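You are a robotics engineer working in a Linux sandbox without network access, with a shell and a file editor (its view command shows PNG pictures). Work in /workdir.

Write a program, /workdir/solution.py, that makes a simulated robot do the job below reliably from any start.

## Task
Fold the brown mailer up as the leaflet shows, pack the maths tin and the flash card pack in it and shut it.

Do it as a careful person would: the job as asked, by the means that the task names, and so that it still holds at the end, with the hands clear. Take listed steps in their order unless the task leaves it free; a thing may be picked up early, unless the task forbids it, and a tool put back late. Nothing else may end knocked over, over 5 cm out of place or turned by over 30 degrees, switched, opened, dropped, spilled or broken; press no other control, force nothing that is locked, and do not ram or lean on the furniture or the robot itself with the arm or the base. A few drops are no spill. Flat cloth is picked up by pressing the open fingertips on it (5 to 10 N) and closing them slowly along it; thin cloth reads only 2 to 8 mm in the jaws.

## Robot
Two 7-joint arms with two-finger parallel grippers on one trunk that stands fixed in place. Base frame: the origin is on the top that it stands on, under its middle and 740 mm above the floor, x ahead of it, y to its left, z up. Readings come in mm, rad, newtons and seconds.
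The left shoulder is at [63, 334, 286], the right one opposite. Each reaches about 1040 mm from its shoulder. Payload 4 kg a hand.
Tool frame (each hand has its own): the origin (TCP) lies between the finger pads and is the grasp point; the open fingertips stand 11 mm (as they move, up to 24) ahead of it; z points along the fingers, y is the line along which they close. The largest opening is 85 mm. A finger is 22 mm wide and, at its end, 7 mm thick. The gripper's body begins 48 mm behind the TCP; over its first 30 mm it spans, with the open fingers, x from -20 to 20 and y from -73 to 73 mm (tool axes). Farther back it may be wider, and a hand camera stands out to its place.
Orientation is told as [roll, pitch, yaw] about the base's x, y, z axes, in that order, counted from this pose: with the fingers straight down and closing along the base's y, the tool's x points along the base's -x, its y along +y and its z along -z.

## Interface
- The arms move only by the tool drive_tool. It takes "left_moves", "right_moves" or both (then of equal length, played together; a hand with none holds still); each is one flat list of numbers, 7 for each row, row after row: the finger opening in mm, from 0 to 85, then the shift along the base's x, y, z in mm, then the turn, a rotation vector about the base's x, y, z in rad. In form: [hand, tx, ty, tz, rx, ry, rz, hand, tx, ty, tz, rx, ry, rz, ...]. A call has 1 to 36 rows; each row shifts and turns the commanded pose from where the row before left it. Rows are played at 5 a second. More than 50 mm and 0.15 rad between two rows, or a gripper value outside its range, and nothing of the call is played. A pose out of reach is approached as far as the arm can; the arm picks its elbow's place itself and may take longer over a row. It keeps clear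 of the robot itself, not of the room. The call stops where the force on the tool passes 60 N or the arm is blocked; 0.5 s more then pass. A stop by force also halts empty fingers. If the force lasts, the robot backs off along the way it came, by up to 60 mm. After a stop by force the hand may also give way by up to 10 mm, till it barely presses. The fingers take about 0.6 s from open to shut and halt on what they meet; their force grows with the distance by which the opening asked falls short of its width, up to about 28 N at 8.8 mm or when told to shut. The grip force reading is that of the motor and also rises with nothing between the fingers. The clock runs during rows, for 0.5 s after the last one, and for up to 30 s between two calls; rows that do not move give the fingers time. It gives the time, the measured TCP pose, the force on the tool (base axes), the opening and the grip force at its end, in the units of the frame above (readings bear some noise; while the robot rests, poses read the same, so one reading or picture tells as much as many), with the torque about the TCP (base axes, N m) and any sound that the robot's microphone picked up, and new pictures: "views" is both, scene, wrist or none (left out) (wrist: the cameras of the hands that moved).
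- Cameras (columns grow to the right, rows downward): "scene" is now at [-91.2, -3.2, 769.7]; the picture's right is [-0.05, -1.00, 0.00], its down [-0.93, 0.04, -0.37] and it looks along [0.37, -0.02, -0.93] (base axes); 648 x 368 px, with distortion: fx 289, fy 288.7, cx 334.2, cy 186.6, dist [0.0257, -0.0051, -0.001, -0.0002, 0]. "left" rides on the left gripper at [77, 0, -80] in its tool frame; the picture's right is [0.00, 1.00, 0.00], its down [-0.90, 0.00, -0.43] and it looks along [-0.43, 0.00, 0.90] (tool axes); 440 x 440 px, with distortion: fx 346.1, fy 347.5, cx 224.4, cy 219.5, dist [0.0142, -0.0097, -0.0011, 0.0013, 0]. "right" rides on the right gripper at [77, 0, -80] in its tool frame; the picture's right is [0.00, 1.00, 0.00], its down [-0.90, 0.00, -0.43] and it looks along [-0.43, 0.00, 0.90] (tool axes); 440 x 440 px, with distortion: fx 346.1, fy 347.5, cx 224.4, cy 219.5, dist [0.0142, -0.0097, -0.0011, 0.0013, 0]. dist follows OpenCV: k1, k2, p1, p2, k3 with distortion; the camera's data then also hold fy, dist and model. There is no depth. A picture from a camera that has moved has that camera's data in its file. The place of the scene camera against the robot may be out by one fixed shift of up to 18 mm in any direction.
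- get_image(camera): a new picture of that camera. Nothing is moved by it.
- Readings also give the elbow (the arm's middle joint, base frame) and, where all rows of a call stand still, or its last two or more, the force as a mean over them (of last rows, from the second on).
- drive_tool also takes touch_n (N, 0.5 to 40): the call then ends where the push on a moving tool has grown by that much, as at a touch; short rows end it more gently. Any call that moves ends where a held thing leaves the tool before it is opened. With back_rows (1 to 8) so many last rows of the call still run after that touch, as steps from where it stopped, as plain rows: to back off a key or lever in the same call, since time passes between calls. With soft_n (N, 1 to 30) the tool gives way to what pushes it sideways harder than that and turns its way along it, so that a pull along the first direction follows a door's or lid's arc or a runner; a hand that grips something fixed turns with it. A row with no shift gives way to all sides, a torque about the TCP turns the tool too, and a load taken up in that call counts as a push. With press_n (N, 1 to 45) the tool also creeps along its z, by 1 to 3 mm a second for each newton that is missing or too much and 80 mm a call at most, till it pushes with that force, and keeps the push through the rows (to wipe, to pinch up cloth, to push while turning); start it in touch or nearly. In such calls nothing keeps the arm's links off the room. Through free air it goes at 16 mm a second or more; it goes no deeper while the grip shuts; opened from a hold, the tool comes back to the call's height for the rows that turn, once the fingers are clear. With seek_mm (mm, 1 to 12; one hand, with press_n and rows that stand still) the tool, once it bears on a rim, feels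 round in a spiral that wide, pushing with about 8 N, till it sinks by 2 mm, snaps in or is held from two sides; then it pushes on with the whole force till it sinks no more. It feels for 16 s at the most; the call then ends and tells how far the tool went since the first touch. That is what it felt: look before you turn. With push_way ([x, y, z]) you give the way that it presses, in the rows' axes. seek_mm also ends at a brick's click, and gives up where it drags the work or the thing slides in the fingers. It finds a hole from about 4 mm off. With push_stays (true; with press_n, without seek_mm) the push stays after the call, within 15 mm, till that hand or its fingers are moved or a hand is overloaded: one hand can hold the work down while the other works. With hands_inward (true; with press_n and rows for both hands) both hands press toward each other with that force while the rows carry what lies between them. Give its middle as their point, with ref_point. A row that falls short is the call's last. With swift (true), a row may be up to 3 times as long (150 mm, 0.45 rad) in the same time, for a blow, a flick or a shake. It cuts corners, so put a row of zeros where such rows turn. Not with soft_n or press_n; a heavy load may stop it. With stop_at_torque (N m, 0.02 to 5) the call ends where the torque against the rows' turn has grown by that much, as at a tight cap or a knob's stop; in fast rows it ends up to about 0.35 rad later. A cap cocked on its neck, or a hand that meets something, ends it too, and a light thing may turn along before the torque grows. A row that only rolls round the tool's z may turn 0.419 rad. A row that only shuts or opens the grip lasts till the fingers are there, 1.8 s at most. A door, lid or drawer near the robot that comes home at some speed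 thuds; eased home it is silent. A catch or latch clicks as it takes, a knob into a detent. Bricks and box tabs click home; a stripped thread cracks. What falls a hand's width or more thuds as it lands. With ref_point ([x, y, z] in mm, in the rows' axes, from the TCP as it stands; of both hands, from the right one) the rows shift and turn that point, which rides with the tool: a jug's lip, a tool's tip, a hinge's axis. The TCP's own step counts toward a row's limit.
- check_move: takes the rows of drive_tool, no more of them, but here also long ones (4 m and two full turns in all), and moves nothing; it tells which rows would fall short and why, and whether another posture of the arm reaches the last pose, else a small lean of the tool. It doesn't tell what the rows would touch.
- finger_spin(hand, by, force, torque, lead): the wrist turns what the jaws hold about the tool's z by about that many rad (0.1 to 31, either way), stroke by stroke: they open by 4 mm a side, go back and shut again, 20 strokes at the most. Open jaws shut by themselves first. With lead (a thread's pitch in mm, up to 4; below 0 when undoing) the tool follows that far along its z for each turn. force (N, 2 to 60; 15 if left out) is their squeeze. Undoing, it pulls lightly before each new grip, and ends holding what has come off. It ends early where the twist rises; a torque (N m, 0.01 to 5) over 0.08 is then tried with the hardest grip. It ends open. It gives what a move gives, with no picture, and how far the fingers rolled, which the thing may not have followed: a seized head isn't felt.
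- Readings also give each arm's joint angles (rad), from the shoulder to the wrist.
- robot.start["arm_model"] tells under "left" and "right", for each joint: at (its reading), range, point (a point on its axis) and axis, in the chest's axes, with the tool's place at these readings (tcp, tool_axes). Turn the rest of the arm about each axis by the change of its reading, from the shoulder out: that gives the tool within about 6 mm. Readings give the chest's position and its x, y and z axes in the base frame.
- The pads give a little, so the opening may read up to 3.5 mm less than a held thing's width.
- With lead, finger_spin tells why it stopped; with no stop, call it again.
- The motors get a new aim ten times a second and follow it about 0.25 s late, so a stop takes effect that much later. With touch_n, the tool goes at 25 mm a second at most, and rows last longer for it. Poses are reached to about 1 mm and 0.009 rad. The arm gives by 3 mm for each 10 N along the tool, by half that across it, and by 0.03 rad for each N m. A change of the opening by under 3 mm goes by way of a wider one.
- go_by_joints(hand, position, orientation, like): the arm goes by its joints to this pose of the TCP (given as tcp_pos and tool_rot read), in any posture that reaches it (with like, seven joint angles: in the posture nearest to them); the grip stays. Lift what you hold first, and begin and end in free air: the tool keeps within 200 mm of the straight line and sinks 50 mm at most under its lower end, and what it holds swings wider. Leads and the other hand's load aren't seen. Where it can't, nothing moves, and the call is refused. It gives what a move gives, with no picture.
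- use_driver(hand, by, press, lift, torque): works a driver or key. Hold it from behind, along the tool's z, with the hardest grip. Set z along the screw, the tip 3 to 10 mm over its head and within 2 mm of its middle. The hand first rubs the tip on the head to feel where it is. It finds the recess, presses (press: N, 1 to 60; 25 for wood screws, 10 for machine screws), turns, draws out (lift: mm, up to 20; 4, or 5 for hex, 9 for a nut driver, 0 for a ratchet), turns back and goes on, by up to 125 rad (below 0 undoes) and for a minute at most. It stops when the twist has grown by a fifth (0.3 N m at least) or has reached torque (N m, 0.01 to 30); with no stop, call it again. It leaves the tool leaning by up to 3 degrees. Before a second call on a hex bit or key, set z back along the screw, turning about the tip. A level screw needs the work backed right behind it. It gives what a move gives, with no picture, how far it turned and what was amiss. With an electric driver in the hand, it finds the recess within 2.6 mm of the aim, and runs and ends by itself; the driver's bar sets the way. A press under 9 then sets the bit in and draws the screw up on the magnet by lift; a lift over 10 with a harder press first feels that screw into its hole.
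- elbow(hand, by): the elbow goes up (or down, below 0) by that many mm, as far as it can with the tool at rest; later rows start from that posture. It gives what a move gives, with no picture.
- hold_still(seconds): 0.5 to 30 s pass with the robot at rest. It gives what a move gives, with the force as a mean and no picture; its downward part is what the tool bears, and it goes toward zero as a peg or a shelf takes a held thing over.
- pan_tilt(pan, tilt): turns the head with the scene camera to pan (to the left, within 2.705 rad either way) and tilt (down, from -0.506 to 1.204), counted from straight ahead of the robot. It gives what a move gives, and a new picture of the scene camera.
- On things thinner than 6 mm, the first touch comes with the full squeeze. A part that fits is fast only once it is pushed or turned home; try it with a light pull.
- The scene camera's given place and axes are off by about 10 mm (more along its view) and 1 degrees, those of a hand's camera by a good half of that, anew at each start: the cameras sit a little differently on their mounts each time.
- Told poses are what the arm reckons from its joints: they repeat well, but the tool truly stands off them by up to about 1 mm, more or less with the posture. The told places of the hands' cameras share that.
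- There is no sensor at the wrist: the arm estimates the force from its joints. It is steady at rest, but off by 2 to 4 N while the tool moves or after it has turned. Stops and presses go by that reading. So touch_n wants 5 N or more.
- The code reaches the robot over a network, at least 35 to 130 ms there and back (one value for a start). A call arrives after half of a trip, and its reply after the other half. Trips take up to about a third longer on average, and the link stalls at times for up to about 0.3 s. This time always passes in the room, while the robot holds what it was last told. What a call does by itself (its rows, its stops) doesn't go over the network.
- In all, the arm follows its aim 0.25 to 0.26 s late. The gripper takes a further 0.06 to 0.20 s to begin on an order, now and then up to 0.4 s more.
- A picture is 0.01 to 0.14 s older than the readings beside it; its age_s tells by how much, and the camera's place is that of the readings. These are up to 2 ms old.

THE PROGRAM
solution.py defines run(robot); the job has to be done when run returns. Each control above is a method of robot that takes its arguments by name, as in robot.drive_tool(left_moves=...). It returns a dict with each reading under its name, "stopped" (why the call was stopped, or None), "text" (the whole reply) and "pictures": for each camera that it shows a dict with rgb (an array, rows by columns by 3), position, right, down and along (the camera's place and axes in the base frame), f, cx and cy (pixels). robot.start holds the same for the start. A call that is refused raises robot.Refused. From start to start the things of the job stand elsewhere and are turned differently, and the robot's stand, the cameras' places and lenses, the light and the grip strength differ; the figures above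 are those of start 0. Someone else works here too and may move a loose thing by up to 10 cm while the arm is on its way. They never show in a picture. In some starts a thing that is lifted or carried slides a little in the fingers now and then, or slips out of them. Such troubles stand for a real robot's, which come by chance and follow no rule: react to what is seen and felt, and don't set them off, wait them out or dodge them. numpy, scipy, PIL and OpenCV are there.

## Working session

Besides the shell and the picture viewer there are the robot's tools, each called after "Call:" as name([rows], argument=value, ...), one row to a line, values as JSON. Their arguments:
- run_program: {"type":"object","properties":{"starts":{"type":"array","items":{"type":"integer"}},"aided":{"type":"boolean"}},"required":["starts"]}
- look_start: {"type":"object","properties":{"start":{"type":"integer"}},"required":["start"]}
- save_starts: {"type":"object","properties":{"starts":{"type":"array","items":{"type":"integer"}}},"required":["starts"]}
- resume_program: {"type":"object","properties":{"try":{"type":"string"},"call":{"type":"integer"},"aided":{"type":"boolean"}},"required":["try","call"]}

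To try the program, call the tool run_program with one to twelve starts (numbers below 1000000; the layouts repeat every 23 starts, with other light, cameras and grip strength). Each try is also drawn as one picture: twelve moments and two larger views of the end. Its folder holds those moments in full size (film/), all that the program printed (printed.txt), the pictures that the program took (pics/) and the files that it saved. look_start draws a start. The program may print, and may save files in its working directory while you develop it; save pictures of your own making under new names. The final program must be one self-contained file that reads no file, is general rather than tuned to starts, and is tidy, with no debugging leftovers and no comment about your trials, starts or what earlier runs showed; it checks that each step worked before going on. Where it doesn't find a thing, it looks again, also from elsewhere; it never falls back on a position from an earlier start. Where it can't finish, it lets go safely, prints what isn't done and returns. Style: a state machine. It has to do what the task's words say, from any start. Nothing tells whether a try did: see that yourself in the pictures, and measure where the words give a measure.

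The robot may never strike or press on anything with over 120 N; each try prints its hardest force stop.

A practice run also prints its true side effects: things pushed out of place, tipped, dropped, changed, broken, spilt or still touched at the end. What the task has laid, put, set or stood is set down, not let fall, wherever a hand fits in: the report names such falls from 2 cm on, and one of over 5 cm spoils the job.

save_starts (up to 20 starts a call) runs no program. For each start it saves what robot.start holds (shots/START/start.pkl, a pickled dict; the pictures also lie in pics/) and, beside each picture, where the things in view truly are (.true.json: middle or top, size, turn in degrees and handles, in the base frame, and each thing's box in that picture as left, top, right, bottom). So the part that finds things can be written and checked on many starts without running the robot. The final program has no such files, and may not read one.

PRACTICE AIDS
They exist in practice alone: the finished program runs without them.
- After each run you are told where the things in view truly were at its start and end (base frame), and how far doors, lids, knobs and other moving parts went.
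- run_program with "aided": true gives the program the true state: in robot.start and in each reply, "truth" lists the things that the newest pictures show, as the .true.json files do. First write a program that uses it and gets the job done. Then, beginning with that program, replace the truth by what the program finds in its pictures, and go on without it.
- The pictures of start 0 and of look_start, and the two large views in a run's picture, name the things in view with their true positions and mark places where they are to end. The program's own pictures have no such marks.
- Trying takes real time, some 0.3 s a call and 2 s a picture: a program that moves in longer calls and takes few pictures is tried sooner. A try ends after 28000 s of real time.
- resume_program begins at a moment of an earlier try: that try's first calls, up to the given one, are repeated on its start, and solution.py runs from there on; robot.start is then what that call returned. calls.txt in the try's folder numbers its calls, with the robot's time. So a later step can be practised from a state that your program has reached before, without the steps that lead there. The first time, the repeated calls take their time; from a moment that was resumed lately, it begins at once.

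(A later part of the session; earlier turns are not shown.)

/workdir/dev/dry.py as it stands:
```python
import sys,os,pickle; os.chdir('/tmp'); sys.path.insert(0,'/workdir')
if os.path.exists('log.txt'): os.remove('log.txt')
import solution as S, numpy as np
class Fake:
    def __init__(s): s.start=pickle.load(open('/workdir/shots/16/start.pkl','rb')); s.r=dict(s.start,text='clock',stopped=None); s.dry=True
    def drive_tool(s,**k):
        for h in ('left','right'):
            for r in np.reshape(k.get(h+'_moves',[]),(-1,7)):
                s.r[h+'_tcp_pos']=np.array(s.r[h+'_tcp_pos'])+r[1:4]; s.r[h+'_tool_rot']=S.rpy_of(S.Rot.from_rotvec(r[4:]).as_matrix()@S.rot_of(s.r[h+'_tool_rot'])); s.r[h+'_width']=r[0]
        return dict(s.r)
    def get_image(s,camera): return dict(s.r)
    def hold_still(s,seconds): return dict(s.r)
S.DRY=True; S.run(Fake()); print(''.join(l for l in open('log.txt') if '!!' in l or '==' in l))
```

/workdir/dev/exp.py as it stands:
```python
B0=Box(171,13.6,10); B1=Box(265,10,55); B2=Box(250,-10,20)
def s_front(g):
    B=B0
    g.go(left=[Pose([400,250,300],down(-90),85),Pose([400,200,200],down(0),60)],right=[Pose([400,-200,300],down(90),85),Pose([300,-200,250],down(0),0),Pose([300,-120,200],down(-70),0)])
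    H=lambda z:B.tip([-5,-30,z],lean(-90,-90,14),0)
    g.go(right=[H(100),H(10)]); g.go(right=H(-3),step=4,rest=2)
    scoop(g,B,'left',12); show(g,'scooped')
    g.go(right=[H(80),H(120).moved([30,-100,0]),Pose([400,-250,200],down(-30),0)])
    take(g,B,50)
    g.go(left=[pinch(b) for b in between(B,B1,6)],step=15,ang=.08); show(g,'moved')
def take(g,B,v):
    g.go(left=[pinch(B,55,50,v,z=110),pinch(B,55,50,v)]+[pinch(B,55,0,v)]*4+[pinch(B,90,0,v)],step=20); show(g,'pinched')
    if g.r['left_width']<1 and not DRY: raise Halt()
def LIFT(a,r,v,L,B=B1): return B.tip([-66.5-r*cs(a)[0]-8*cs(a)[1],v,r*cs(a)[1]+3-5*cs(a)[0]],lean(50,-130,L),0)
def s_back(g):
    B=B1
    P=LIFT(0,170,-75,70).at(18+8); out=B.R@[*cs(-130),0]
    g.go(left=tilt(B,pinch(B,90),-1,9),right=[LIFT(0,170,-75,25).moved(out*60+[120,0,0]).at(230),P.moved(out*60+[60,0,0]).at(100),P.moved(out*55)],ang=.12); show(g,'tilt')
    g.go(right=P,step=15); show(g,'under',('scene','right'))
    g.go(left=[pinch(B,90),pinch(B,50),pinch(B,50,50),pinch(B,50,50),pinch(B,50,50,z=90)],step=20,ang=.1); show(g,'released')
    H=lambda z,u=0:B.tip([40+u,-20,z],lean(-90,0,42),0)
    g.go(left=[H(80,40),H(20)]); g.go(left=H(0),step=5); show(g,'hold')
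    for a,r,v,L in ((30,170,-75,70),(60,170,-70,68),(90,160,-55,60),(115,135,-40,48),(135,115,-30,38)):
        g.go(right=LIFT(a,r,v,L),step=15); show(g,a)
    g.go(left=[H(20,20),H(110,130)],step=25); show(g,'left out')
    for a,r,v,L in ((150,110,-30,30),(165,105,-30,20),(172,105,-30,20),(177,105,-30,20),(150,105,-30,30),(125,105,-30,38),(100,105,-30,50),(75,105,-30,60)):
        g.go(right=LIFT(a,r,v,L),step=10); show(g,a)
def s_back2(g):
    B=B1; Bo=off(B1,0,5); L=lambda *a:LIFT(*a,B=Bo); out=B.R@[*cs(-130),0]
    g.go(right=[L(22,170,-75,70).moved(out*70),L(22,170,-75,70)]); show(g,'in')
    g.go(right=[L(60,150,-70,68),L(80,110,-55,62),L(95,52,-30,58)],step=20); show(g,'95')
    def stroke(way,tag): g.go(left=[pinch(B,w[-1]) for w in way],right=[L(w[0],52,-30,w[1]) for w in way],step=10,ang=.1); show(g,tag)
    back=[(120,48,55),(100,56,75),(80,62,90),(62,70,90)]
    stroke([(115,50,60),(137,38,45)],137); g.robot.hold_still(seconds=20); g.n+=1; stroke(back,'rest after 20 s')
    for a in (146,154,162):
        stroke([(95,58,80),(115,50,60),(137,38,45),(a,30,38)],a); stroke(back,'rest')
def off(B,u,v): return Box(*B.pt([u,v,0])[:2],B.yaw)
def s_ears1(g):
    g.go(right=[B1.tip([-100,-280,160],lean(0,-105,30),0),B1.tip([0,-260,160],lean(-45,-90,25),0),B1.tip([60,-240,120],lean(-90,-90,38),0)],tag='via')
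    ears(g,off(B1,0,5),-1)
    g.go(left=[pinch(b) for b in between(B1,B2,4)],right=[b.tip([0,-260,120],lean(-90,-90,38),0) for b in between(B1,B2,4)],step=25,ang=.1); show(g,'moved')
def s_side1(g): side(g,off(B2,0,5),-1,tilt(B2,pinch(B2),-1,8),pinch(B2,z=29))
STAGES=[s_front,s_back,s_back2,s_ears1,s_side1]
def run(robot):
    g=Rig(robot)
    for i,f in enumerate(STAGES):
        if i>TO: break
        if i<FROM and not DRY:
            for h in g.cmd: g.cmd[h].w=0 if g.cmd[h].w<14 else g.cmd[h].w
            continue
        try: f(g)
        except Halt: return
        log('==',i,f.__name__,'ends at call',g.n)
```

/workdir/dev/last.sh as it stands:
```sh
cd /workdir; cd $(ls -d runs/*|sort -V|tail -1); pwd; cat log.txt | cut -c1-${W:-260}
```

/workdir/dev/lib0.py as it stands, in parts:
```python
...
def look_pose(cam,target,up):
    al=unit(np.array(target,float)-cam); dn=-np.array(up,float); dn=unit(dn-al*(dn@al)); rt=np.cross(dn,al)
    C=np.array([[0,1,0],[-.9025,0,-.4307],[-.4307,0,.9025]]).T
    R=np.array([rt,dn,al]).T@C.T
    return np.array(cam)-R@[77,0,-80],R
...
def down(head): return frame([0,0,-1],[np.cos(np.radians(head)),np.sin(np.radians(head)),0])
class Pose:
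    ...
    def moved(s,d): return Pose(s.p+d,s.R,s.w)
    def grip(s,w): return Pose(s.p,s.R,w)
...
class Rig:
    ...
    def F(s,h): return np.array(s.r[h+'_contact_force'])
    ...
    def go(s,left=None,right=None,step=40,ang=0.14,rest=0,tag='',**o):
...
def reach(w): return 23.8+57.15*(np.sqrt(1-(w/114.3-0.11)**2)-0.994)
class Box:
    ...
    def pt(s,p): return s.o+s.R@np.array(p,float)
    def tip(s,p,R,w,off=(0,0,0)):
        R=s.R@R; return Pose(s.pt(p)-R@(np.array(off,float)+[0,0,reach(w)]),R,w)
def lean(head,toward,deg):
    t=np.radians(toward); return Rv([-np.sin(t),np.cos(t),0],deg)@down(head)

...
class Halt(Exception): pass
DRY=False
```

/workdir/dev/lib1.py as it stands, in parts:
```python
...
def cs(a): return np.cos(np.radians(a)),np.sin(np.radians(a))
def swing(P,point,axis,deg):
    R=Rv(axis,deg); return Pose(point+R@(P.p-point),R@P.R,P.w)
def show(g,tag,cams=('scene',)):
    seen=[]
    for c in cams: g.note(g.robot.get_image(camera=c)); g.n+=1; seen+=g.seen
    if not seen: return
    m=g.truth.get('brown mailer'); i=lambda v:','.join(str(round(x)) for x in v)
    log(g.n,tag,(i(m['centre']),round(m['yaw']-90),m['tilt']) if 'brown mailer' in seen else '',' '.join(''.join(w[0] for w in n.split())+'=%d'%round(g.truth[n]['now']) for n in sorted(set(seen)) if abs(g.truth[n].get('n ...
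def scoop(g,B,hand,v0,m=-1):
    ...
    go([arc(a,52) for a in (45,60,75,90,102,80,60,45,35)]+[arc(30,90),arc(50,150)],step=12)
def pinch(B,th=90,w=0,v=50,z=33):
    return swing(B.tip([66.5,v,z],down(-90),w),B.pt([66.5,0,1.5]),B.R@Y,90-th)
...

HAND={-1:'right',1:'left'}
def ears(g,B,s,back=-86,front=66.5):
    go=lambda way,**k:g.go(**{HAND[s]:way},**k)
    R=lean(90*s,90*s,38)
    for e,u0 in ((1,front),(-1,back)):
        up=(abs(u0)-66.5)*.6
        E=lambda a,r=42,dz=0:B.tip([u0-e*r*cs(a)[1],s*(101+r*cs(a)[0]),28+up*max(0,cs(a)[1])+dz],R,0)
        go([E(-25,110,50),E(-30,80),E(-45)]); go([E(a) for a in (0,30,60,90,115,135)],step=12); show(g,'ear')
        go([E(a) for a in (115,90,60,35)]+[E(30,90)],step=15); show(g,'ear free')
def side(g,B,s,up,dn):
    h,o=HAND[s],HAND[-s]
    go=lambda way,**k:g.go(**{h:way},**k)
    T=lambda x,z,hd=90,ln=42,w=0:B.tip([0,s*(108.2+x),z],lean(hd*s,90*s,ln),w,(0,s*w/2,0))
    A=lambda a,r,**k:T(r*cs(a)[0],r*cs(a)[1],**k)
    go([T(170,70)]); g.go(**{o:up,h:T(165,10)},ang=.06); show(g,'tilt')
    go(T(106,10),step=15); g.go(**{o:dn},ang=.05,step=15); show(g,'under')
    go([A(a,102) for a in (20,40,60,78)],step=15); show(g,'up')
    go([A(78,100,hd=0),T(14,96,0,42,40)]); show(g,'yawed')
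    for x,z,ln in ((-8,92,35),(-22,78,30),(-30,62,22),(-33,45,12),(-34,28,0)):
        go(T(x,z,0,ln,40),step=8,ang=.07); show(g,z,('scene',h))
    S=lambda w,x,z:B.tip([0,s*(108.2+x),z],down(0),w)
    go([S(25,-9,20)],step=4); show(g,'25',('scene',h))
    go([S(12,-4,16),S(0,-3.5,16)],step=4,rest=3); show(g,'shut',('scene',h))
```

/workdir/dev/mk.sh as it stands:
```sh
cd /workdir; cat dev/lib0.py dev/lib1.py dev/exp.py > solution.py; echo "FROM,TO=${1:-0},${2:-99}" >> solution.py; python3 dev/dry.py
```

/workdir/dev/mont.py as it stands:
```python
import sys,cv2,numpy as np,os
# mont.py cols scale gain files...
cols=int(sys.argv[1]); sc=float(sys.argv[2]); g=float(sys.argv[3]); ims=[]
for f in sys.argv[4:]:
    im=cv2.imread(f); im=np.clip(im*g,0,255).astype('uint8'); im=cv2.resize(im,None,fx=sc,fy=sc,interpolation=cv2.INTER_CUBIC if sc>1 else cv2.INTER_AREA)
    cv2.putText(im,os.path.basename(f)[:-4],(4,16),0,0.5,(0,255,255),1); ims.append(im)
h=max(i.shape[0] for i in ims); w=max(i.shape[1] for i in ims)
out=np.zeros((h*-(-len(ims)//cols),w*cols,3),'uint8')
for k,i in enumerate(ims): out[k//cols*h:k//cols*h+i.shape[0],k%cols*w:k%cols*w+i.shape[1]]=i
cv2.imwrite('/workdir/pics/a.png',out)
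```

Call:
resume_program(try="026_start16", call=37, aided=true)

```text
start 16: the program ran to its end; ended at 124 s after 21 calls; force stops 0; side effects: kit box front is still touched; picture: runs/030_start16/film.png
truly, at the start (base frame, mm): brown mailer middle [171.0, 14.0, 2.0], turned 100.0 degrees; maths tin middle [202.0, -367.0, 9.0], turned -158.0 degrees; brown mailer inside top [167.0, 13.0, 3.0], turned 100.0 degrees; flash card pack middle [217.0, 353.0, 9.0], turned 176.0 degrees; brown mailer left front ear middle [290.0, -103.0, 2.0], turned to -0.0 degrees (shut 90.0, open 0.0); brown mailer left inner wall middle [207.0, -192.0, 2.0], turned to 0.0 degrees (shut 90.0, open 0.0); brown mailer left wall top middle [201.0, -159.0, 2.0], turned to 0.0 degrees (shut 90.0, open 0.0); brown mailer front wall middle [268.0, 30.0, 2.0], turned to 0.0 degrees (shut 90.0, open 0.0); brown mailer left outer wall middle [195.0, -124.0, 2.0], turned to 0.0 degrees (shut 90.0, open 0.0); brown mailer right front ear middle [244.0, 163.0, 2.0], turned to -0.0 degrees (shut 90.0, open 0.0); brown mailer right outer wall middle [147.0, 152.0, 2.0], turned to 0.0 degrees (shut 90.0, open 0.0); brown mailer right wall top middle [141.0, 186.0, 2.0], turned to 0.0 degrees (shut 90.0, open 0.0); brown mailer left back ear middle [99.0, -136.0, 2.0], turned to 0.0 degrees (shut 90.0, open 0.0); brown mailer right inner wall middle [136.0, 220.0, 2.0], turned to 0.0 degrees (shut 90.0, open 0.0)
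truly, at the end (base frame, mm): brown mailer middle [260.0, 13.0, 2.0], turned 145.0 degrees; maths tin middle [202.0, -367.0, 9.0], turned -158.0 degrees; brown mailer inside top [258.0, 10.0, 3.0], turned 145.0 degrees; flash card pack middle [217.0, 353.0, 9.0], turned 176.0 degrees; brown mailer front wall middle [298.0, 68.0, 33.0], turned to 89.7 degrees (shut 90.0, open 0.0); brown mailer back wall middle [218.0, -47.0, 33.0], turned to 78.0 degrees (shut 90.0, open 0.0); brown mailer lid middle [207.0, -63.0, 127.0], turned to 0.7 degrees (shut 90.0, open 0.0); brown mailer right front ear middle [188.0, 145.0, 32.0], turned to -0.0 degrees (shut 90.0, open 0.0); brown mailer left back ear middle [329.0, -124.0, 31.0], turned to -0.5 degrees (shut 90.0, open 0.0); brown mailer left lid wing middle [307.0, -130.0, 129.0], turned to 4.7 degrees (shut 90.0, open 0.0); brown mailer right outer wall middle [145.0, 93.0, 2.0], turned to 0.0 degrees (shut 90.0, open 0.0); brown mailer left outer wall middle [375.0, -67.0, 2.0], turned to 0.0 degrees (shut 90.0, open 0.0); brown mailer right wall top middle [117.0, 113.0, 2.0], turned to 1.0 degrees (shut 90.0, open 0.0); brown mailer right back ear middle [108.0, 31.0, 31.0], turned to -0.5 degrees (shut 90.0, open 0.0); brown mailer tuck flap middle [197.0, -77.0, 218.0], turned to -0.0 degrees (shut 90.0, open 0.0); brown mailer left wall top middle [403.0, -87.0, 2.0], turned to 0.0 degrees (shut 90.0, open 0.0)
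truly, parts that move: brown mailer left front ear turns from 90 (shut) to 0 (open) degrees: -0 at the start, -0 to -0 on the way, 0 at the end; brown mailer left inner wall turns from 90 (shut) to 0 (open) degrees: 0 at the start, 0 to 0 on the way, 0 at the end; brown mailer left wall top turns from 90 (shut) to 0 (open) degrees: 0 at the start, 0 to 0 on the way, 0 at the end; brown mailer front wall turns from 90 (shut) to 0 (open) degrees: 0 at the start, 0 to 90 on the way, 89.7 at the end; brown mailer left outer wall turns from 90 (shut) to 0 (open) degrees: 0 at the start, 0 to 0.5 on the way, 0 at the end; brown mailer right front ear turns from 90 (shut) to 0 (open) degrees: -0 at the start, -0 to -0 on the way, -0 at the end; brown mailer right outer wall turns from 90 (shut) to 0 (open) degrees: 0 at the start, -0.3 to 2.2 on the way, 0 at the end; brown mailer right wall top turns from 90 (shut) to 0 (open) degrees: 0 at the start, 0 to 3.7 on the way, 1 at the end
```

```bash
. /workdir/dev/last.sh
```

```text
/workdir/runs/030_start16
2 in ('261,13,2', 55, 1) bw=33 fw=89 llw=6 | l e -1,-1,0 F 2,-3,0 w 2.7 r e 0,0,0 F 4,3,1 w 0.0
4 95 ('261,14,2', 55, 0) bw=94 fw=90 llw=5 | l e -1,0,0 F 4,-1,-2 w 2.7 r e -1,0,0 F 2,-1,2 w 0.0
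6 137 ('262,14,2', 55, 0) bw=131 fw=46 llw=5 | l e 1,0,0 F 4,1,0 w 3.2 r e -1,-1,0 F 2,-2,3 w 0.0
9 rest after 20 s ('260,13,2', 55, 0) bw=73 fw=90 llw=5 | l e -1,-1,0 F 4,-2,6 w 2.7 r e 1,1,1 F 2,1,1 w 0.0
11 146 ('262,15,2', 55, 0) bw=138 fw=38 llw=5 | l e 1,1,0 F 4,2,1 w 2.7 r e -1,-2,2 F 0,-4,5 w 0.0
13 rest ('259,13,2', 55, 0) bw=74 fw=90 llw=5 | l e 0,-1,0 F 2,-1,3 w 2.7 r e 1,0,0 F 0,4,0 w 0.0
15 154 ('261,15,2', 55, 0) bw=140 fw=39 lbe=-6 llw=5 | l e 1,1,1 F 3,4,2 w 2.7 r e -2,-3,6 F -1,-10,18 w 0.0
17 rest ('260,13,2', 55, 0) bw=76 fw=90 llw=5 | l e 1,-1,1 F 3,-3,8 w 2.7 r e 1,1,0 F 2,2,0 w 0.0
19 162 ('260,15,2', 55, 0) bw=142 fw=39 lbe=-8 llw=5 | l e 2,1,1 F 3,4,3 w 2.7 r e -4,-5,11 F -5,-14,33 w 0.0
21 rest ('260,13,2', 55, 0) bw=78 fw=90 llw=5 | l e 1,-1,1 F 3,-3,2 w 2.7 r e 2,1,1 F 1,2,0 w 0.0
== 2 s_back2 ends at call 21
```

```bash
cd /workdir; python3 - <<'E'
s=open('dev/exp.py').read()
s=s.replace("ears(g,off(B1,0,5),-1)","ears(g,off(B1,0,5),-1,-73)")
s=s.replace("g.go(right=[B1.tip([-100,-280,160]","g.go(right=[B1.tip([-150,-200,60],lean(50,-130,65),0),B1.tip([-100,-280,160]")
open('dev/exp.py','w').write(s)
s=open('dev/lib1.py').read()
s=s.replace("show(g,z,('scene',h))","show(g,z,('scene',h))\n        if g.F(h)[2]>25: raise Halt()")
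open('dev/lib1.py','w').write(s)
E
sh dev/mk.sh 3; tail -3 runs/030_start16/calls.txt | cut -c1-100
```

```text
== 0 s_front ends at call 15
   !! wrist near shoulder right 246
== 1 s_back ends at call 53
   !! wrist near shoulder right 246
== 2 s_back2 ends at call 74
== 3 s_ears1 ends at call 87
== 4 s_side1 ends at call 118

56 121.0 s get_image
57 124.1 s drive_tool
58 124.2 s get_image
```

Call:
resume_program(try="030_start16", call=58, aided=true)

```text
start 16: the program ran to its end; ended at 165 s after 35 calls; force stops 0; side effects: kit box front is still touched; kit box left side is still touched; kit box left inner is still touched; picture: runs/031_start16/film.png
truly, at the start (base frame, mm): brown mailer middle [171.0, 14.0, 2.0], turned 100.0 degrees; maths tin middle [202.0, -367.0, 9.0], turned -158.0 degrees; brown mailer inside top [167.0, 13.0, 3.0], turned 100.0 degrees; flash card pack middle [217.0, 353.0, 9.0], turned 176.0 degrees; brown mailer left front ear middle [290.0, -103.0, 2.0], turned to -0.0 degrees (shut 90.0, open 0.0); brown mailer left inner wall middle [207.0, -192.0, 2.0], turned to 0.0 degrees (shut 90.0, open 0.0); brown mailer left wall top middle [201.0, -159.0, 2.0], turned to 0.0 degrees (shut 90.0, open 0.0); brown mailer front wall middle [268.0, 30.0, 2.0], turned to 0.0 degrees (shut 90.0, open 0.0); brown mailer left outer wall middle [195.0, -124.0, 2.0], turned to 0.0 degrees (shut 90.0, open 0.0); brown mailer right front ear middle [244.0, 163.0, 2.0], turned to -0.0 degrees (shut 90.0, open 0.0); brown mailer right outer wall middle [147.0, 152.0, 2.0], turned to 0.0 degrees (shut 90.0, open 0.0); brown mailer right wall top middle [141.0, 186.0, 2.0], turned to 0.0 degrees (shut 90.0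, open 0.0); brown mailer left back ear middle [99.0, -136.0, 2.0], turned to 0.0 degrees (shut 90.0, open 0.0); brown mailer right inner wall middle [136.0, 220.0, 2.0], turned to 0.0 degrees (shut 90.0, open 0.0)
truly, at the end (base frame, mm): brown mailer middle [247.0, -5.0, 2.0], turned 110.0 degrees; maths tin middle [202.0, -367.0, 9.0], turned -158.0 degrees; brown mailer inside top [243.0, -6.0, 3.0], turned 110.0 degrees; flash card pack middle [217.0, 353.0, 9.0], turned 176.0 degrees; brown mailer left wall top middle [284.0, -107.0, 68.0], turned to 11.0 degrees (shut 90.0, open 0.0); brown mailer left inner wall middle [273.0, -78.0, 64.0], turned to 92.8 degrees (shut 90.0, open 0.0); brown mailer left outer wall middle [284.0, -107.0, 33.0], turned to 89.3 degrees (shut 90.0, open 0.0); brown mailer front wall middle [310.0, 18.0, 33.0], turned to 89.9 degrees (shut 90.0, open 0.0); brown mailer left front ear middle [317.0, -91.0, 32.0], turned to 89.6 degrees (shut 90.0, open 0.0); brown mailer left back ear middle [237.0, -121.0, 40.0], turned to 89.3 degrees (shut 90.0, open 0.0); brown mailer right front ear middle [264.0, 144.0, 32.0], turned to -0.0 degrees (shut 90.0, open 0.0); brown mailer left lid wing middle [197.0, -146.0, 129.0], turned to 40.0 degrees (shut 90.0, open 0.0); brown mailer back wall middle [175.0, -31.0, 31.0], turned to 70.6 degrees (shut 90.0, open 0.0); brown mailer right outer wall middle [199.0, 127.0, 2.0], turned to 0.7 degrees (shut 90.0, open 0.0); brown mailer lid middle [145.0, -42.0, 122.0], turned to 0.3 degrees (shut 90.0, open 0.0); brown mailer right wall top middle [187.0, 159.0, 2.0], turned to 1.2 degrees (shut 90.0, open 0.0)
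truly, parts that move: brown mailer left front ear turns from 90 (shut) to 0 (open) degrees: -0 at the start, -0 to 152.1 on the way, 89.6 at the end; brown mailer left inner wall turns from 90 (shut) to 0 (open) degrees: 0 at the start, 0 to 92.8 on the way, 92.8 at the end; brown mailer left wall top turns from 90 (shut) to 0 (open) degrees: 0 at the start, 0 to 40.1 on the way, 11 at the end; brown mailer front wall turns from 90 (shut) to 0 (open) degrees: 0 at the start, 0 to 90 on the way, 89.9 at the end; brown mailer left outer wall turns from 90 (shut) to 0 (open) degrees: 0 at the start, 0 to 90.4 on the way, 89.3 at the end; brown mailer right front ear turns from 90 (shut) to 0 (open) degrees: -0 at the start, -0 to -0 on the way, -0 at the end; brown mailer right outer wall turns from 90 (shut) to 0 (open) degrees: 0 at the start, -0.3 to 1.9 on the way, 0.7 at the end; brown mailer right wall top turns from 90 (shut) to 0 (open) degrees: 0 at the start, 0 to 3.2 on the way, 1.2 at the end
```

```bash
. /workdir/dev/last.sh
```

```text
/workdir/runs/031_start16
1 via t=129.9 r p [507.1 -85.5 138.7] err [-0.9  1.4 -0.1] 0.4d F [6.8 0.8 4.8] w 0.0 q [ 0.1  1.  -0.3  1.1 -0.3  1.5 -0.9] 
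4 ear ('259,14,2', 55, 0) bw=74 fw=90 lfe=152 llw=5 | l e -2,1,-1 F 3,-2,7 w 2.7 r e 0,0,1 F 6,-2,5 w 0.0
6 ear free ('259,13,2', 55, 0) bw=73 fw=90 lfe=77 llw=5 | l e -1,0,-1 F 3,-3,12 w 2.7 r e -1,0,1 F 6,2,4 w 0.0
9 ear ('254,15,2', 53, 0) bw=75 fw=90 lbe=138 lfe=77 llw=83 | l e -3,1,-1 F 0,0,2 w 3.2 r e 0,1,0 F 8,-1,5 w 0.0
11 ear free ('259,14,2', 55, 0) bw=75 fw=90 lbe=70 lfe=77 llw=40 | l e -1,0,-1 F 3,-2,2 w 2.7 r e -1,0,0 F 5,4,2 w 0.0
13 moved ('247,-3,2', 20, 0) bw=74 fw=90 lfe=77 llw=40 | l e 0,0,0 F 2,-1,8 w 3.2 r e -2,1,0 F 5,1,2 w 0.0
== 3 s_ears1 ends at call 13
16 tilt ('247,-1,27', 20, 9) bw=74 fw=86 lfe=77 rwt=3 | l e 0,0,-1 F 3,-2,0 w 2.7 r e -2,1,0 F 4,0,3 w 0.0
19 under ('246,-2,2', 20, 0) bw=74 fw=90 lbe=69 lfe=77 liw=7 llw=40 low=12 lwt=8 | l e -1,1,4 F 1,3,15 w 2.7 r e -1,1,1 F 4,1,4 w 0.0
21 up ('246,-3,2', 20, 0) bw=70 fw=90 lbe=84 lfe=89 liw=5 llw=40 low=77 lwt=7 | l e -1,0,4 F 0,2,14 w 2.7 r e -1,0,1 F 5,1,4 w 0.0
23 yawed ('246,-3,2', 20, 0) bw=70 fw=90 lbe=86 lfe=89 liw=3 llw=40 low=81 lwt=5 | l e -1,0,4 F 0,2,15 w 2.7 r e -1,0,0 F 5,1,4 w 40.0
26 92 ('246,-3,2', 20, 0) bw=70 fw=90 lbe=92 lfe=90 liw=8 llw=40 low=90 lwt=11 | l e -1,0,4 F 1,1,19 w 2.7 r e -1,0,0 F 4,-1,4 w 40.0
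29 78 ('246,-3,2', 20, 0) bw=70 fw=90 lbe=96 lfe=90 liw=16 llw=40 low=90 lwt=40 | l e -1,0,4 F 0,1,14 w 2.7 r e 0,0,2 F 6,1,9 w 40.5
32 62 ('246,-3,2', 20, 0) bw=70 fw=90 lbe=93 lfe=90 liw=75 llw=40 low=90 lwt=21 | l e -1,0,4 F 0,0,16 w 2.7 r e -1,2,6 F 4,3,20 w 42.9
35 45 ('247,-5,2', 20, 0) bw=71 fw=90 lbe=89 lfe=90 liw=93 llw=40 low=89 lwt=11 | l e 0,-3,3 F 2,-3,14 w 2.7 r e -1,6,11 F -1,9,31 w 49.7
```

```bash
cd /workdir; python3 - <<'E'
s=open('dev/exp.py').read()
b=s.index("STAGES=")
s=s[:b]+'''def s_post(g):
    p,R=look_pose([230,-260,230],[40,0,130],[0,0,1])
    at=lambda d:Box(177+d*cs(40)[0],-21+d*cs(40)[1],40)
    g.go(right=[B2.tip([40,-260,200],lean(-45,-90,20),0),B2.tip([0,-260,200],lean(20,-90,30),0),B2.tip([-30,-260,160],lean(100,-70,65),0)]); 
    g.go(left=pinch(at(70)),step=20); show(g,70,('scene','right'))
    for d in (40,20,10,0,-10,-20,-30,-40):
        g.go(left=pinch(at(d)),step=10); show(g,d,('scene','right'))
        if not DRY and g.truth['back wall']['now']>95: break
'''+s[b:]
s=s.replace("s_ears1,s_side1]","s_ears1,s_post,s_side1]")
open('dev/exp.py','w').write(s)
E
sh dev/mk.sh 4 4
```

```text
== 0 s_front ends at call 15
   !! wrist near shoulder right 246
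== 1 s_back ends at call 53
   !! wrist near shoulder right 246
== 2 s_back2 ends at call 74
== 3 s_ears1 ends at call 87
== 4 s_post ends at call 115
```

Call:
resume_program(try="031_start16", call=71, aided=true)

```text
start 16: the program ran to its end; ended at 165 s after 28 calls; force stops 0; side effects: kit box front is still touched; kit box back is still touched; kit box right back ear is still touched; picture: runs/032_start16/film.png
truly, at the start (base frame, mm): brown mailer middle [171.0, 14.0, 2.0], turned 100.0 degrees; maths tin middle [202.0, -367.0, 9.0], turned -158.0 degrees; brown mailer inside top [167.0, 13.0, 3.0], turned 100.0 degrees; flash card pack middle [217.0, 353.0, 9.0], turned 176.0 degrees; brown mailer left front ear middle [290.0, -103.0, 2.0], turned to -0.0 degrees (shut 90.0, open 0.0); brown mailer left inner wall middle [207.0, -192.0, 2.0], turned to 0.0 degrees (shut 90.0, open 0.0); brown mailer left wall top middle [201.0, -159.0, 2.0], turned to 0.0 degrees (shut 90.0, open 0.0); brown mailer front wall middle [268.0, 30.0, 2.0], turned to 0.0 degrees (shut 90.0, open 0.0); brown mailer left outer wall middle [195.0, -124.0, 2.0], turned to 0.0 degrees (shut 90.0, open 0.0); brown mailer right front ear middle [244.0, 163.0, 2.0], turned to -0.0 degrees (shut 90.0, open 0.0); brown mailer right outer wall middle [147.0, 152.0, 2.0], turned to 0.0 degrees (shut 90.0, open 0.0); brown mailer right wall top middle [141.0, 186.0, 2.0], turned to 0.0 degrees (shut 90.0, open 0.0); brown mailer left back ear middle [99.0, -136.0, 2.0], turned to 0.0 degrees (shut 90.0, open 0.0); brown mailer right inner wall middle [136.0, 220.0, 2.0], turned to 0.0 degrees (shut 90.0, open 0.0)
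truly, at the end (base frame, mm): brown mailer middle [160.0, -28.0, 4.0], turned 128.0 degrees; maths tin middle [202.0, -367.0, 9.0], turned -158.0 degrees; brown mailer inside top [157.0, -31.0, 6.0], turned 128.0 degrees; flash card pack middle [217.0, 353.0, 9.0], turned 176.0 degrees; brown mailer front wall middle [211.0, 12.0, 36.0], turned to 93.2 degrees (shut 90.0, open 0.0); brown mailer right front ear middle [129.0, 119.0, 31.0], turned to -0.0 degrees (shut 90.0, open 0.0); brown mailer right outer wall middle [75.0, 83.0, 2.0], turned to 1.0 degrees (shut 90.0, open 0.0); brown mailer back wall middle [109.0, -67.0, 36.0], turned to 94.1 degrees (shut 90.0, open 0.0); brown mailer lid middle [113.0, -61.0, 132.0], turned to 0.1 degrees (shut 90.0, open 0.0); brown mailer right back ear middle [33.0, 44.0, 31.0], turned to 14.6 degrees (shut 90.0, open 0.0); brown mailer right wall top middle [54.0, 110.0, 1.0], turned to 0.9 degrees (shut 90.0, open 0.0); brown mailer left front ear middle [256.0, -95.0, 36.0], turned to 76.5 degrees (shut 90.0, open 0.0); brown mailer right lid wing middle [40.0, 35.0, 131.0], turned to 0.1 degrees (shut 90.0, open 0.0); brown mailer right inner wall middle [33.0, 138.0, 2.0], turned to 0.4 degrees (shut 90.0, open 0.0); brown mailer left back ear middle [201.0, -142.0, 35.0], turned to 69.0 degrees (shut 90.0, open 0.0); brown mailer left lid wing middle [195.0, -143.0, 135.0], turned to 40.0 degrees (shut 90.0, open 0.0)
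truly, parts that move: brown mailer left front ear turns from 90 (shut) to 0 (open) degrees: -0 at the start, -0 to 152.1 on the way, 76.5 at the end; brown mailer left inner wall turns from 90 (shut) to 0 (open) degrees: 0 at the start, 0 to 0.1 on the way, 0.1 at the end; brown mailer left wall top turns from 90 (shut) to 0 (open) degrees: 0 at the start, 0 to 0.4 on the way, 0.4 at the end; brown mailer front wall turns from 90 (shut) to 0 (open) degrees: 0 at the start, 0 to 93.2 on the way, 93.2 at the end; brown mailer left outer wall turns from 90 (shut) to 0 (open) degrees: 0 at the start, 0 to 0 on the way, 0 at the end; brown mailer right front ear turns from 90 (shut) to 0 (open) degrees: -0 at the start, -0 to -0 on the way, -0 at the end; brown mailer right outer wall turns from 90 (shut) to 0 (open) degrees: 0 at the start, 0 to 1.1 on the way, 1 at the end; brown mailer right wall top turns from 90 (shut) to 0 (open) degrees: 0 at the start, 0 to 1 on the way, 0.9 at the end
```

```bash
. /workdir/dev/last.sh; ls pics/*.png
```

```text
/workdir/runs/032_start16
4 70 ('226,30,2', 40, 0) bw=74 fw=90 lbe=69 lfe=77 llw=40 | l e 1,0,0 F 5,-2,5 w 2.7 r e 0,0,-1 F 2,1,1 w 0.0
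7 40 ('204,11,2', 40, 0) bw=74 fw=90 lbe=69 lfe=77 llw=40 | l e 1,1,0 F 2,0,4 w 2.7 r e 0,0,0 F 1,0,2 w 0.0
10 20 ('188,-2,2', 40, 0) bw=74 fw=90 lbe=69 lfe=77 llw=40 | l e 1,0,0 F 4,-1,2 w 2.7 r e 0,0,0 F 1,1,2 w 0.0
13 10 ('180,-8,2', 40, 0) bw=74 fw=90 lbe=69 lfe=77 llw=40 | l e 1,1,0 F 5,0,6 w 2.7 r e 0,0,0 F 2,1,3 w 0.0
16 0 ('173,-15,2', 40, 0) bw=82 fw=90 lbe=69 lfe=77 llw=40 | l e 1,0,0 F 4,0,4 w 2.7 r e 0,0,0 F 1,1,2 w 0.0
19 -10 ('166,-20,2', 40, 0) bw=92 fw=90 lbe=69 lfe=77 llw=40 rbe=7 | l e 2,1,0 F 6,2,10 w 2.7 r e 0,0,0 F 0,1,2 w 0.0
22 -20 ('164,-22,2', 39, 0) bw=92 fw=92 lbe=69 lfe=77 llw=40 rbe=13 | l e 7,5,0 F 17,6,7 w 3.2 r e 0,0,0 F 0,1,2 w 0.0
25 -30 ('162,-25,4', 39, 1) bw=94 fw=93 lbe=69 lfe=77 llw=40 rbe=15 | l e 12,8,1 F 29,12,9 w 3.2 r e 0,0,0 F 0,2,2 w 0.0
28 -40 ('160,-28,4', 38, 1) bw=94 fw=93 lbe=69 lfe=76 llw=40 rbe=15 | l e 19,11,1 F 46,17,9 w 3.2 r e 0,0,0 F 0,2,2 w 0.0
== 4 s_post ends at call 28
pics/096_scene.png
pics/099_scene.png
pics/100_right.png
pics/102_scene.png
pics/103_right.png
pics/105_scene.png
pics/106_right.png
pics/108_scene.png
pics/109_right.png
pics/111_scene.png
pics/112_right.png
pics/114_scene.png
pics/115_right.png
pics/117_scene.png
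pics/118_right.png
pics/120_scene.png
pics/121_right.png
pics/123_scene.png
pics/124_right.png
```

```bash
cd /workdir/runs/032_start16/pics; python3 /workdir/dev/mont.py 2 1.1 1.6 103_right.png 112_right.png 102_scene.png 111_scene.png
```

```text
(no output)
```

View /workdir/pics/a.png

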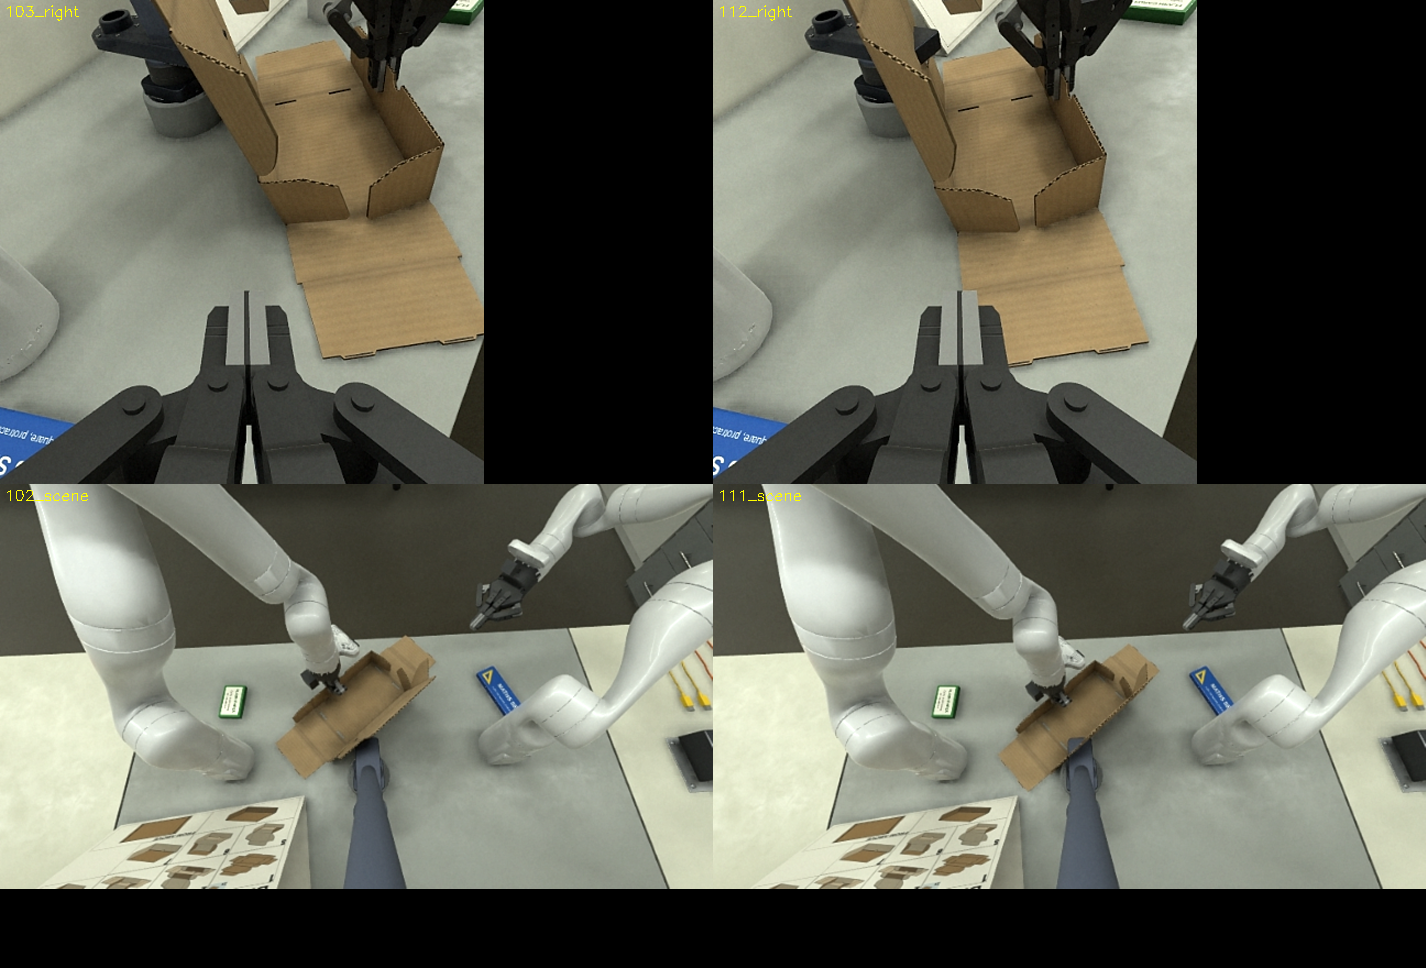

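```bash
cd /workdir; cp dev/lib1.py dev/lib1_old.py; cp dev/exp.py dev/exp_old.py; python3 - <<'E'
s=open('dev/lib1.py').read()
s=s[:s.index("def pinch(")]+'''
HAND={-1:'right',1:'left'}
def pinch(B,th=90,w=0,v=70,z=33,ln=0):
    return swing(B.tip([66.5,v,z],lean(-90,-90,ln),w),B.pt([66.5,0,1.5]),B.R@Y,90-th)
def tilt(B,P,s,deg,pv=240): return swing(P,B.pt([0,-s*pv,0]),B.R@X,s*deg)
def between(A,B,n): return [Box(*(A.o+(B.o-A.o)*t)[:2],A.yaw+(B.yaw-A.yaw)*t) for t in np.arange(1,n+1)/n]
def carried(P,A,B): R=B.R@A.R.T; return Pose(B.o+R@(P.p-A.o),R@P.R,P.w)
def locate(g,tag='loc'):
    show(g,tag)
    if not DRY: m=g.truth['brown mailer']; g.B=Box(*m['centre'][:2],m['yaw']-90)
    return g.B
def carry(g,to,*hands):
    g.go(**{h:[carried(g.cmd[h],g.B,b) for b in between(g.B,to,4)] for h in hands},step=25,ang=.1); g.B=to
def hinge(B,P,deg): return swing(P,B.pt([66.5,0,1.5]),B.R@Y,deg)
def ears(g,B,s,back=-75,front=66.5):
    go=lambda way,**k:g.go(**{HAND[s]:way},**k)
    for e,u0 in ((1,front),(-1,back)):
        up=(abs(u0)-66.5)*1.2
        def E(a,r=42,dz=0):
            t=np.clip((a-30)/60,0,1)*(e<0); k=s*(90-45*t)
            return B.tip([u0-e*r*cs(a)[1],s*(101+r*cs(a)[0]),28+up*max(0,cs(a)[1])+dz],lean(k,k,38-12*t),0)
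        go([E(-25,110,50),E(-30,80),E(-45)]); go([E(a) for a in (0,30,60,90,115,135)],step=12,rest=8); show(g,'ear')
        go([E(a) for a in (115,90,60,35)]+[E(30,90)],step=15); show(g,'ear free')
def lift_flap(g,B,s):
    h,o=HAND[s],HAND[-s]; dn=g.cmd[o]
    go=lambda way,**k:g.go(**{h:way},**k)
    T=lambda x,z:B.tip([0,s*(108.2+x),z],lean(90*s,90*s,42),0)
    A=lambda a,r:T(r*cs(a)[0],r*cs(a)[1])
    go([T(170,70)]); g.go(**{o:tilt(B,dn,s,8),h:T(165,10)},ang=.06); show(g,'tilt')
    go(T(106,10),step=15); g.go(**{o:dn},ang=.05,step=15)
    go([A(a,102) for a in (20,40,60,80)],step=15,rest=5); show(g,'up')
    go([A(60,102),A(35,102),A(25,160)],step=20); show(g,'rest')
def roll(g,B,s):
    h=HAND[s]; go=lambda way,**k:g.go(**{h:way},**k)
    T=lambda x,z,ln=25,w=50:B.tip([0,s*(108.2+x),z],lean(0,90*s,ln),w,(0,s*w/2,0))
    go([T(150,130),T(140,50)]); go([T(100,60),T(70,88),T(40,106),T(10,112)],step=15); show(g,'up',('scene',h))
    for x,z,ln,w in ((-12,104,25,50),(-28,90,22,50),(-38,68,18,48),(-36,52,12,42),(-30,36,6,34),(-22,24,0,25),(-14,16,0,17),(-4,14,0,0)):
        go(T(x,z,ln,w),step=6,ang=.07,rest=2*(w==0)); show(g,z,('scene',h))
        if g.F(h)[2]>25: raise Halt()
'''
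open('dev/lib1.py','w').write(s)
s=open('dev/exp.py').read()
s='''B0=Box(171,13.6,10); B1=Box(265,10,55)
def s_front(g):
    B=g.B=B0
    g.go(left=[Pose([400,250,300],down(-90),85),Pose([400,200,200],down(0),60)],right=[Pose([400,-200,300],down(90),85),Pose([300,-200,250],down(0),0),Pose([300,-120,200],down(-70),0)])
    H=lambda z:B.tip([-5,-30,z],lean(-90,-90,14),0)
    g.go(right=[H(100),H(10)]); g.go(right=H(-3),step=4,rest=2)
    scoop(g,B,'left',12)
    g.go(right=[H(80),H(120).moved([30,-100,0]),Pose([400,-250,200],down(-30),0)])
    take(g,locate(g,'scooped')); carry(g,B1,'left')
def take(g,B):
    g.go(left=[pinch(B,50,50,z=110),pinch(B,50,50)]+[pinch(B,50,0)]*4+[pinch(B,70,0),pinch(B,90,0),pinch(B,90,0,z=30)],step=20); locate(g,'pinched')
    if g.r['left_width']<1 and not DRY: raise Halt()
def LIFT(B,a,r,v,L): return B.tip([-66.5-r*cs(a)[0]-8*cs(a)[1],v,r*cs(a)[1]+3-5*cs(a)[0]],lean(50,-130,L),0)
def s_back(g):
    B=locate(g); dn=g.cmd['left']; L=lambda *a:LIFT(B,*a)
    P=L(0,170,-75,68).at(36); out=B.R@[*cs(-130),0]
    g.go(left=tilt(B,dn,-1,11),right=[L(0,170,-75,25).moved(out*60+[120,0,0]).at(230),P.moved(out*60+[60,0,0]).at(100),P.moved(out*55)],ang=.12)
    g.go(right=P,step=15); show(g,'under')
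    R=hinge(B,dn,40); g.go(left=[dn,hinge(B,dn,20),R,R.grip(50),R.grip(50),R.grip(50).moved(-60*R.R[:,2])],step=20,ang=.1); show(g,'released')
    H=lambda z:B.tip([20,40,z],lean(-90,0,12),0)
    g.go(left=[H(90),H(20)]); g.go(left=H(-3),step=5); show(g,'hold')
    g.go(right=[L(30,170,-75,68),L(60,170,-70,66),L(90,160,-55,60)],step=20); show(g,90)
    g.go(right=[L(60,170,-70,66),L(25,170,-75,68)],step=25)
    g.go(left=H(90)); take(g,locate(g,'free'))
def s_back2(g):
    B=locate(g); dn=g.cmd['left']; L=lambda *a:LIFT(B,*a)
    g.go(right=[L(60,150,-70,66),L(80,110,-45,60),L(95,52,0,56)],step=20)
    def stroke(way,tag,rest=0): g.go(left=[hinge(B,dn,90-w[-1]) for w in way],right=[L(w[0],52,0,w[1]) for w in way],step=10,ang=.1,rest=rest); show(g,tag)
    stroke([(115,50,60),(140,36,42)],137,20); stroke([(120,48,55),(100,56,75),(80,62,90),(62,66,90)],'rest')
    g.go(right=[B.tip([-150,-200,60],lean(50,-130,65),0),B.tip([-100,-280,160],lean(0,-105,30),0),B.tip([0,-260,160],lean(-45,-90,25),0),B.tip([60,-240,120],lean(-90,-90,38),0)])
def s_right(g):
    locate(g); carry(g,Box(250,-10,30),'left','right'); B=locate(g)
    ears(g,B,-1); lift_flap(g,B,-1)
def s_swap(g):
    B=locate(g); g.go(right=[B.tip([60,-270,150],lean(-90,-90,25),0),pinch(B,90,40,-140,170,8)])
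    carry(g,Box(240,0,0),'left','right'); B=locate(g)
    R=lambda w,z:pinch(B,90,w,-75,z,8)
    g.go(right=[R(40,110),R(40,33)]+[R(0,33)]*4,step=20); L=g.cmd['left'].grip(40)
    g.go(left=[L,L,L,L.moved([0,0,80])],right=[R(0,33)]*3+[R(0,30)]); locate(g,'swapped')
    g.go(left=[B.tip([80,170,180],down(-45),0),B.tip([110,200,180],down(30),0)])
    carry(g,Box(255,10,-25),'left','right')
def s_left(g):
    B=locate(g); ears(g,B,1); lift_flap(g,B,1)
def s_press(g):
    B=locate(g); g.go(left=[B.tip([20,270,150],lean(70,90,25),0),B.tip([20,170,170],down(0),85)])
    carry(g,Box(230,-10,15),'left','right'); B=locate(g)
    F=lambda u,z:B.tip([u+46,108,z],down(90),85)
    g.go(left=[F(-50,140),F(-52,80)]); show(g,'above',('scene','left'))
    for u,z in ((-52,66),(-46,63),(-38,58),(-38,54)):
        g.go(left=F(u,z),step=4); show(g,z,('scene','left'))
    R=g.cmd['right'].grip(40); g.go(right=[R,R,R,R.moved([0,0,100]),B.tip([40,-200,170],down(-45),50)]); show(g,'held')
def s_roll1(g): roll(g,locate(g),-1)
STAGES=[s_front,s_back,s_back2,s_right,s_swap,s_left,s_press,s_roll1]
'''+s[s.index("def run("):]
open('dev/exp.py','w').write(s)
E
sh dev/mk.sh 0
```

```text
== 0 s_front ends at call 14
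   !! wrist near shoulder left 247
   !! wrist near shoulder left 247
== 1 s_back ends at call 30
   !! wrist near shoulder right 238
   !! wrist near shoulder right 238
   !! wrist near shoulder right 241
== 2 s_back2 ends at call 37
== 3 s_right ends at call 59
== 4 s_swap ends at call 68
   !! wrist near shoulder left 240
   !! wrist near shoulder left 240
== 5 s_left ends at call 88
== 6 s_press ends at call 109
== 7 s_roll1 ends at call 138
```

```bash
cd /workdir; python3 - <<'E'
s=open('dev/lib1.py').read()
s=s.replace("def pinch(",'''def ease(P,s,room=256):
    tip=P.p+P.R[:,2]*reach(P.w); sh=np.array([63,334*s,286.])
    for _ in range(45):
        d=P.p-P.R[:,2]*309.5-sh
        if np.linalg.norm(d)>=room: break
        P=swing(P,tip,np.cross(-P.R[:,2],d),1)
    return P
def pinch(''')
s=s.replace("return B.tip([u0-e*r*cs(a)[1],s*(101+r*cs(a)[0]),28+up*max(0,cs(a)[1])+dz],lean(k,k,38-12*t),0)","return ease(B.tip([u0-e*r*cs(a)[1],s*(101+r*cs(a)[0]),28+up*max(0,cs(a)[1])+dz],lean(k,k,38-12*t),0),s)")
open('dev/lib1.py','w').write(s)
s=open('dev/exp.py').read()
s=s.replace("return B.tip([-66.5-r*cs(a)[0]-8*cs(a)[1],v,r*cs(a)[1]+3-5*cs(a)[0]],lean(50,-130,L),0)","return ease(B.tip([-66.5-r*cs(a)[0]-8*cs(a)[1],v,r*cs(a)[1]+3-5*cs(a)[0]],lean(50,-130,L),0),-1)").replace("B1=Box(265,10,55)","B1=Box(268,4,55)")
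open('dev/exp.py','w').write(s)
E
sh dev/mk.sh 0
```

```text
== 0 s_front ends at call 14
== 1 s_back ends at call 30
== 2 s_back2 ends at call 37
== 3 s_right ends at call 59
== 4 s_swap ends at call 68
== 5 s_left ends at call 88
== 6 s_press ends at call 109
== 7 s_roll1 ends at call 138
```

Call:
run_program(starts=[16], aided=true)

```text
start 16: the program ran to its end; ended at 206 s after 130 calls; force stops 0; side effects: kit box right front ear is still touched; kit box right back ear is still touched; kit box left inner is still touched; picture: runs/033_start16/film.png
truly, at the start (base frame, mm): brown mailer middle [171.0, 14.0, 2.0], turned 100.0 degrees; maths tin middle [202.0, -367.0, 9.0], turned -158.0 degrees; brown mailer inside top [167.0, 13.0, 3.0], turned 100.0 degrees; flash card pack middle [217.0, 353.0, 9.0], turned 176.0 degrees; brown mailer left front ear middle [290.0, -103.0, 2.0], turned to -0.0 degrees (shut 90.0, open 0.0); brown mailer left inner wall middle [207.0, -192.0, 2.0], turned to 0.0 degrees (shut 90.0, open 0.0); brown mailer left wall top middle [201.0, -159.0, 2.0], turned to 0.0 degrees (shut 90.0, open 0.0); brown mailer front wall middle [268.0, 30.0, 2.0], turned to 0.0 degrees (shut 90.0, open 0.0); brown mailer left outer wall middle [195.0, -124.0, 2.0], turned to 0.0 degrees (shut 90.0, open 0.0); brown mailer right front ear middle [244.0, 163.0, 2.0], turned to -0.0 degrees (shut 90.0, open 0.0); brown mailer right outer wall middle [147.0, 152.0, 2.0], turned to 0.0 degrees (shut 90.0, open 0.0); brown mailer right wall top middle [141.0, 186.0, 2.0], turned to 0.0 degrees (shut 90.0, open 0.0); brown mailer left back ear middle [99.0, -136.0, 2.0], turned to 0.0 degrees (shut 90.0, open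 0.0); brown mailer right inner wall middle [136.0, 220.0, 2.0], turned to 0.0 degrees (shut 90.0, open 0.0)
truly, at the end (base frame, mm): brown mailer middle [229.0, -9.0, 2.0], turned 105.0 degrees; maths tin middle [187.0, -333.0, 9.0], turned -147.0 degrees; brown mailer inside top [225.0, -10.0, 3.0], turned 105.0 degrees; flash card pack middle [217.0, 353.0, 9.0], turned 176.0 degrees; brown mailer left inner wall middle [252.0, -96.0, 36.0], turned to 60.9 degrees (shut 90.0, open 0.0); brown mailer left wall top middle [256.0, -112.0, 64.0], turned to 96.0 degrees (shut 90.0, open 0.0); brown mailer left outer wall middle [257.0, -115.0, 33.0], turned to 88.9 degrees (shut 90.0, open 0.0); brown mailer left front ear middle [293.0, -101.0, 34.0], turned to 89.5 degrees (shut 90.0, open 0.0); brown mailer right front ear middle [239.0, 103.0, 34.0], turned to 87.1 degrees (shut 90.0, open 0.0); brown mailer right outer wall middle [195.0, 121.0, 19.0], turned to 33.1 degrees (shut 90.0, open 0.0); brown mailer right back ear middle [163.0, 87.0, 34.0], turned to 79.8 degrees (shut 90.0, open 0.0); brown mailer right wall top middle [187.0, 149.0, 38.0], turned to 1.2 degrees (shut 90.0, open 0.0); brown mailer right inner wall middle [180.0, 176.0, 58.0], turned to 1.2 degrees (shut 90.0, open 0.0); brown mailer right lid wing middle [125.0, 88.0, 131.0], turned to 1.0 degrees (shut 90.0, open 0.0); brown mailer left lid wing middle [186.0, -145.0, 131.0], turned to 1.2 degrees (shut 90.0, open 0.0); brown mailer front wall middle [295.0, 8.0, 33.0], turned to 86.4 degrees (shut 90.0, open 0.0)
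truly, parts that move: brown mailer left front ear turns from 90 (shut) to 0 (open) degrees: -0 at the start, -0 to 152.2 on the way, 89.5 at the end; brown mailer left inner wall turns from 90 (shut) to 0 (open) degrees: 0 at the start, 0 to 60.9 on the way, 60.9 at the end; brown mailer left wall top turns from 90 (shut) to 0 (open) degrees: 0 at the start, 0 to 98.6 on the way, 96 at the end; brown mailer front wall turns from 90 (shut) to 0 (open) degrees: 0 at the start, 0 to 90.8 on the way, 86.4 at the end; brown mailer left outer wall turns from 90 (shut) to 0 (open) degrees: 0 at the start, 0 to 90.4 on the way, 88.9 at the end; brown mailer right front ear turns from 90 (shut) to 0 (open) degrees: -0 at the start, -0 to 152.6 on the way, 87.1 at the end; brown mailer right outer wall turns from 90 (shut) to 0 (open) degrees: 0 at the start, 0 to 81.6 on the way, 33.1 at the end; brown mailer right wall top turns from 90 (shut) to 0 (open) degrees: 0 at the start, 0 to 7.2 on the way, 1.2 at the end
```

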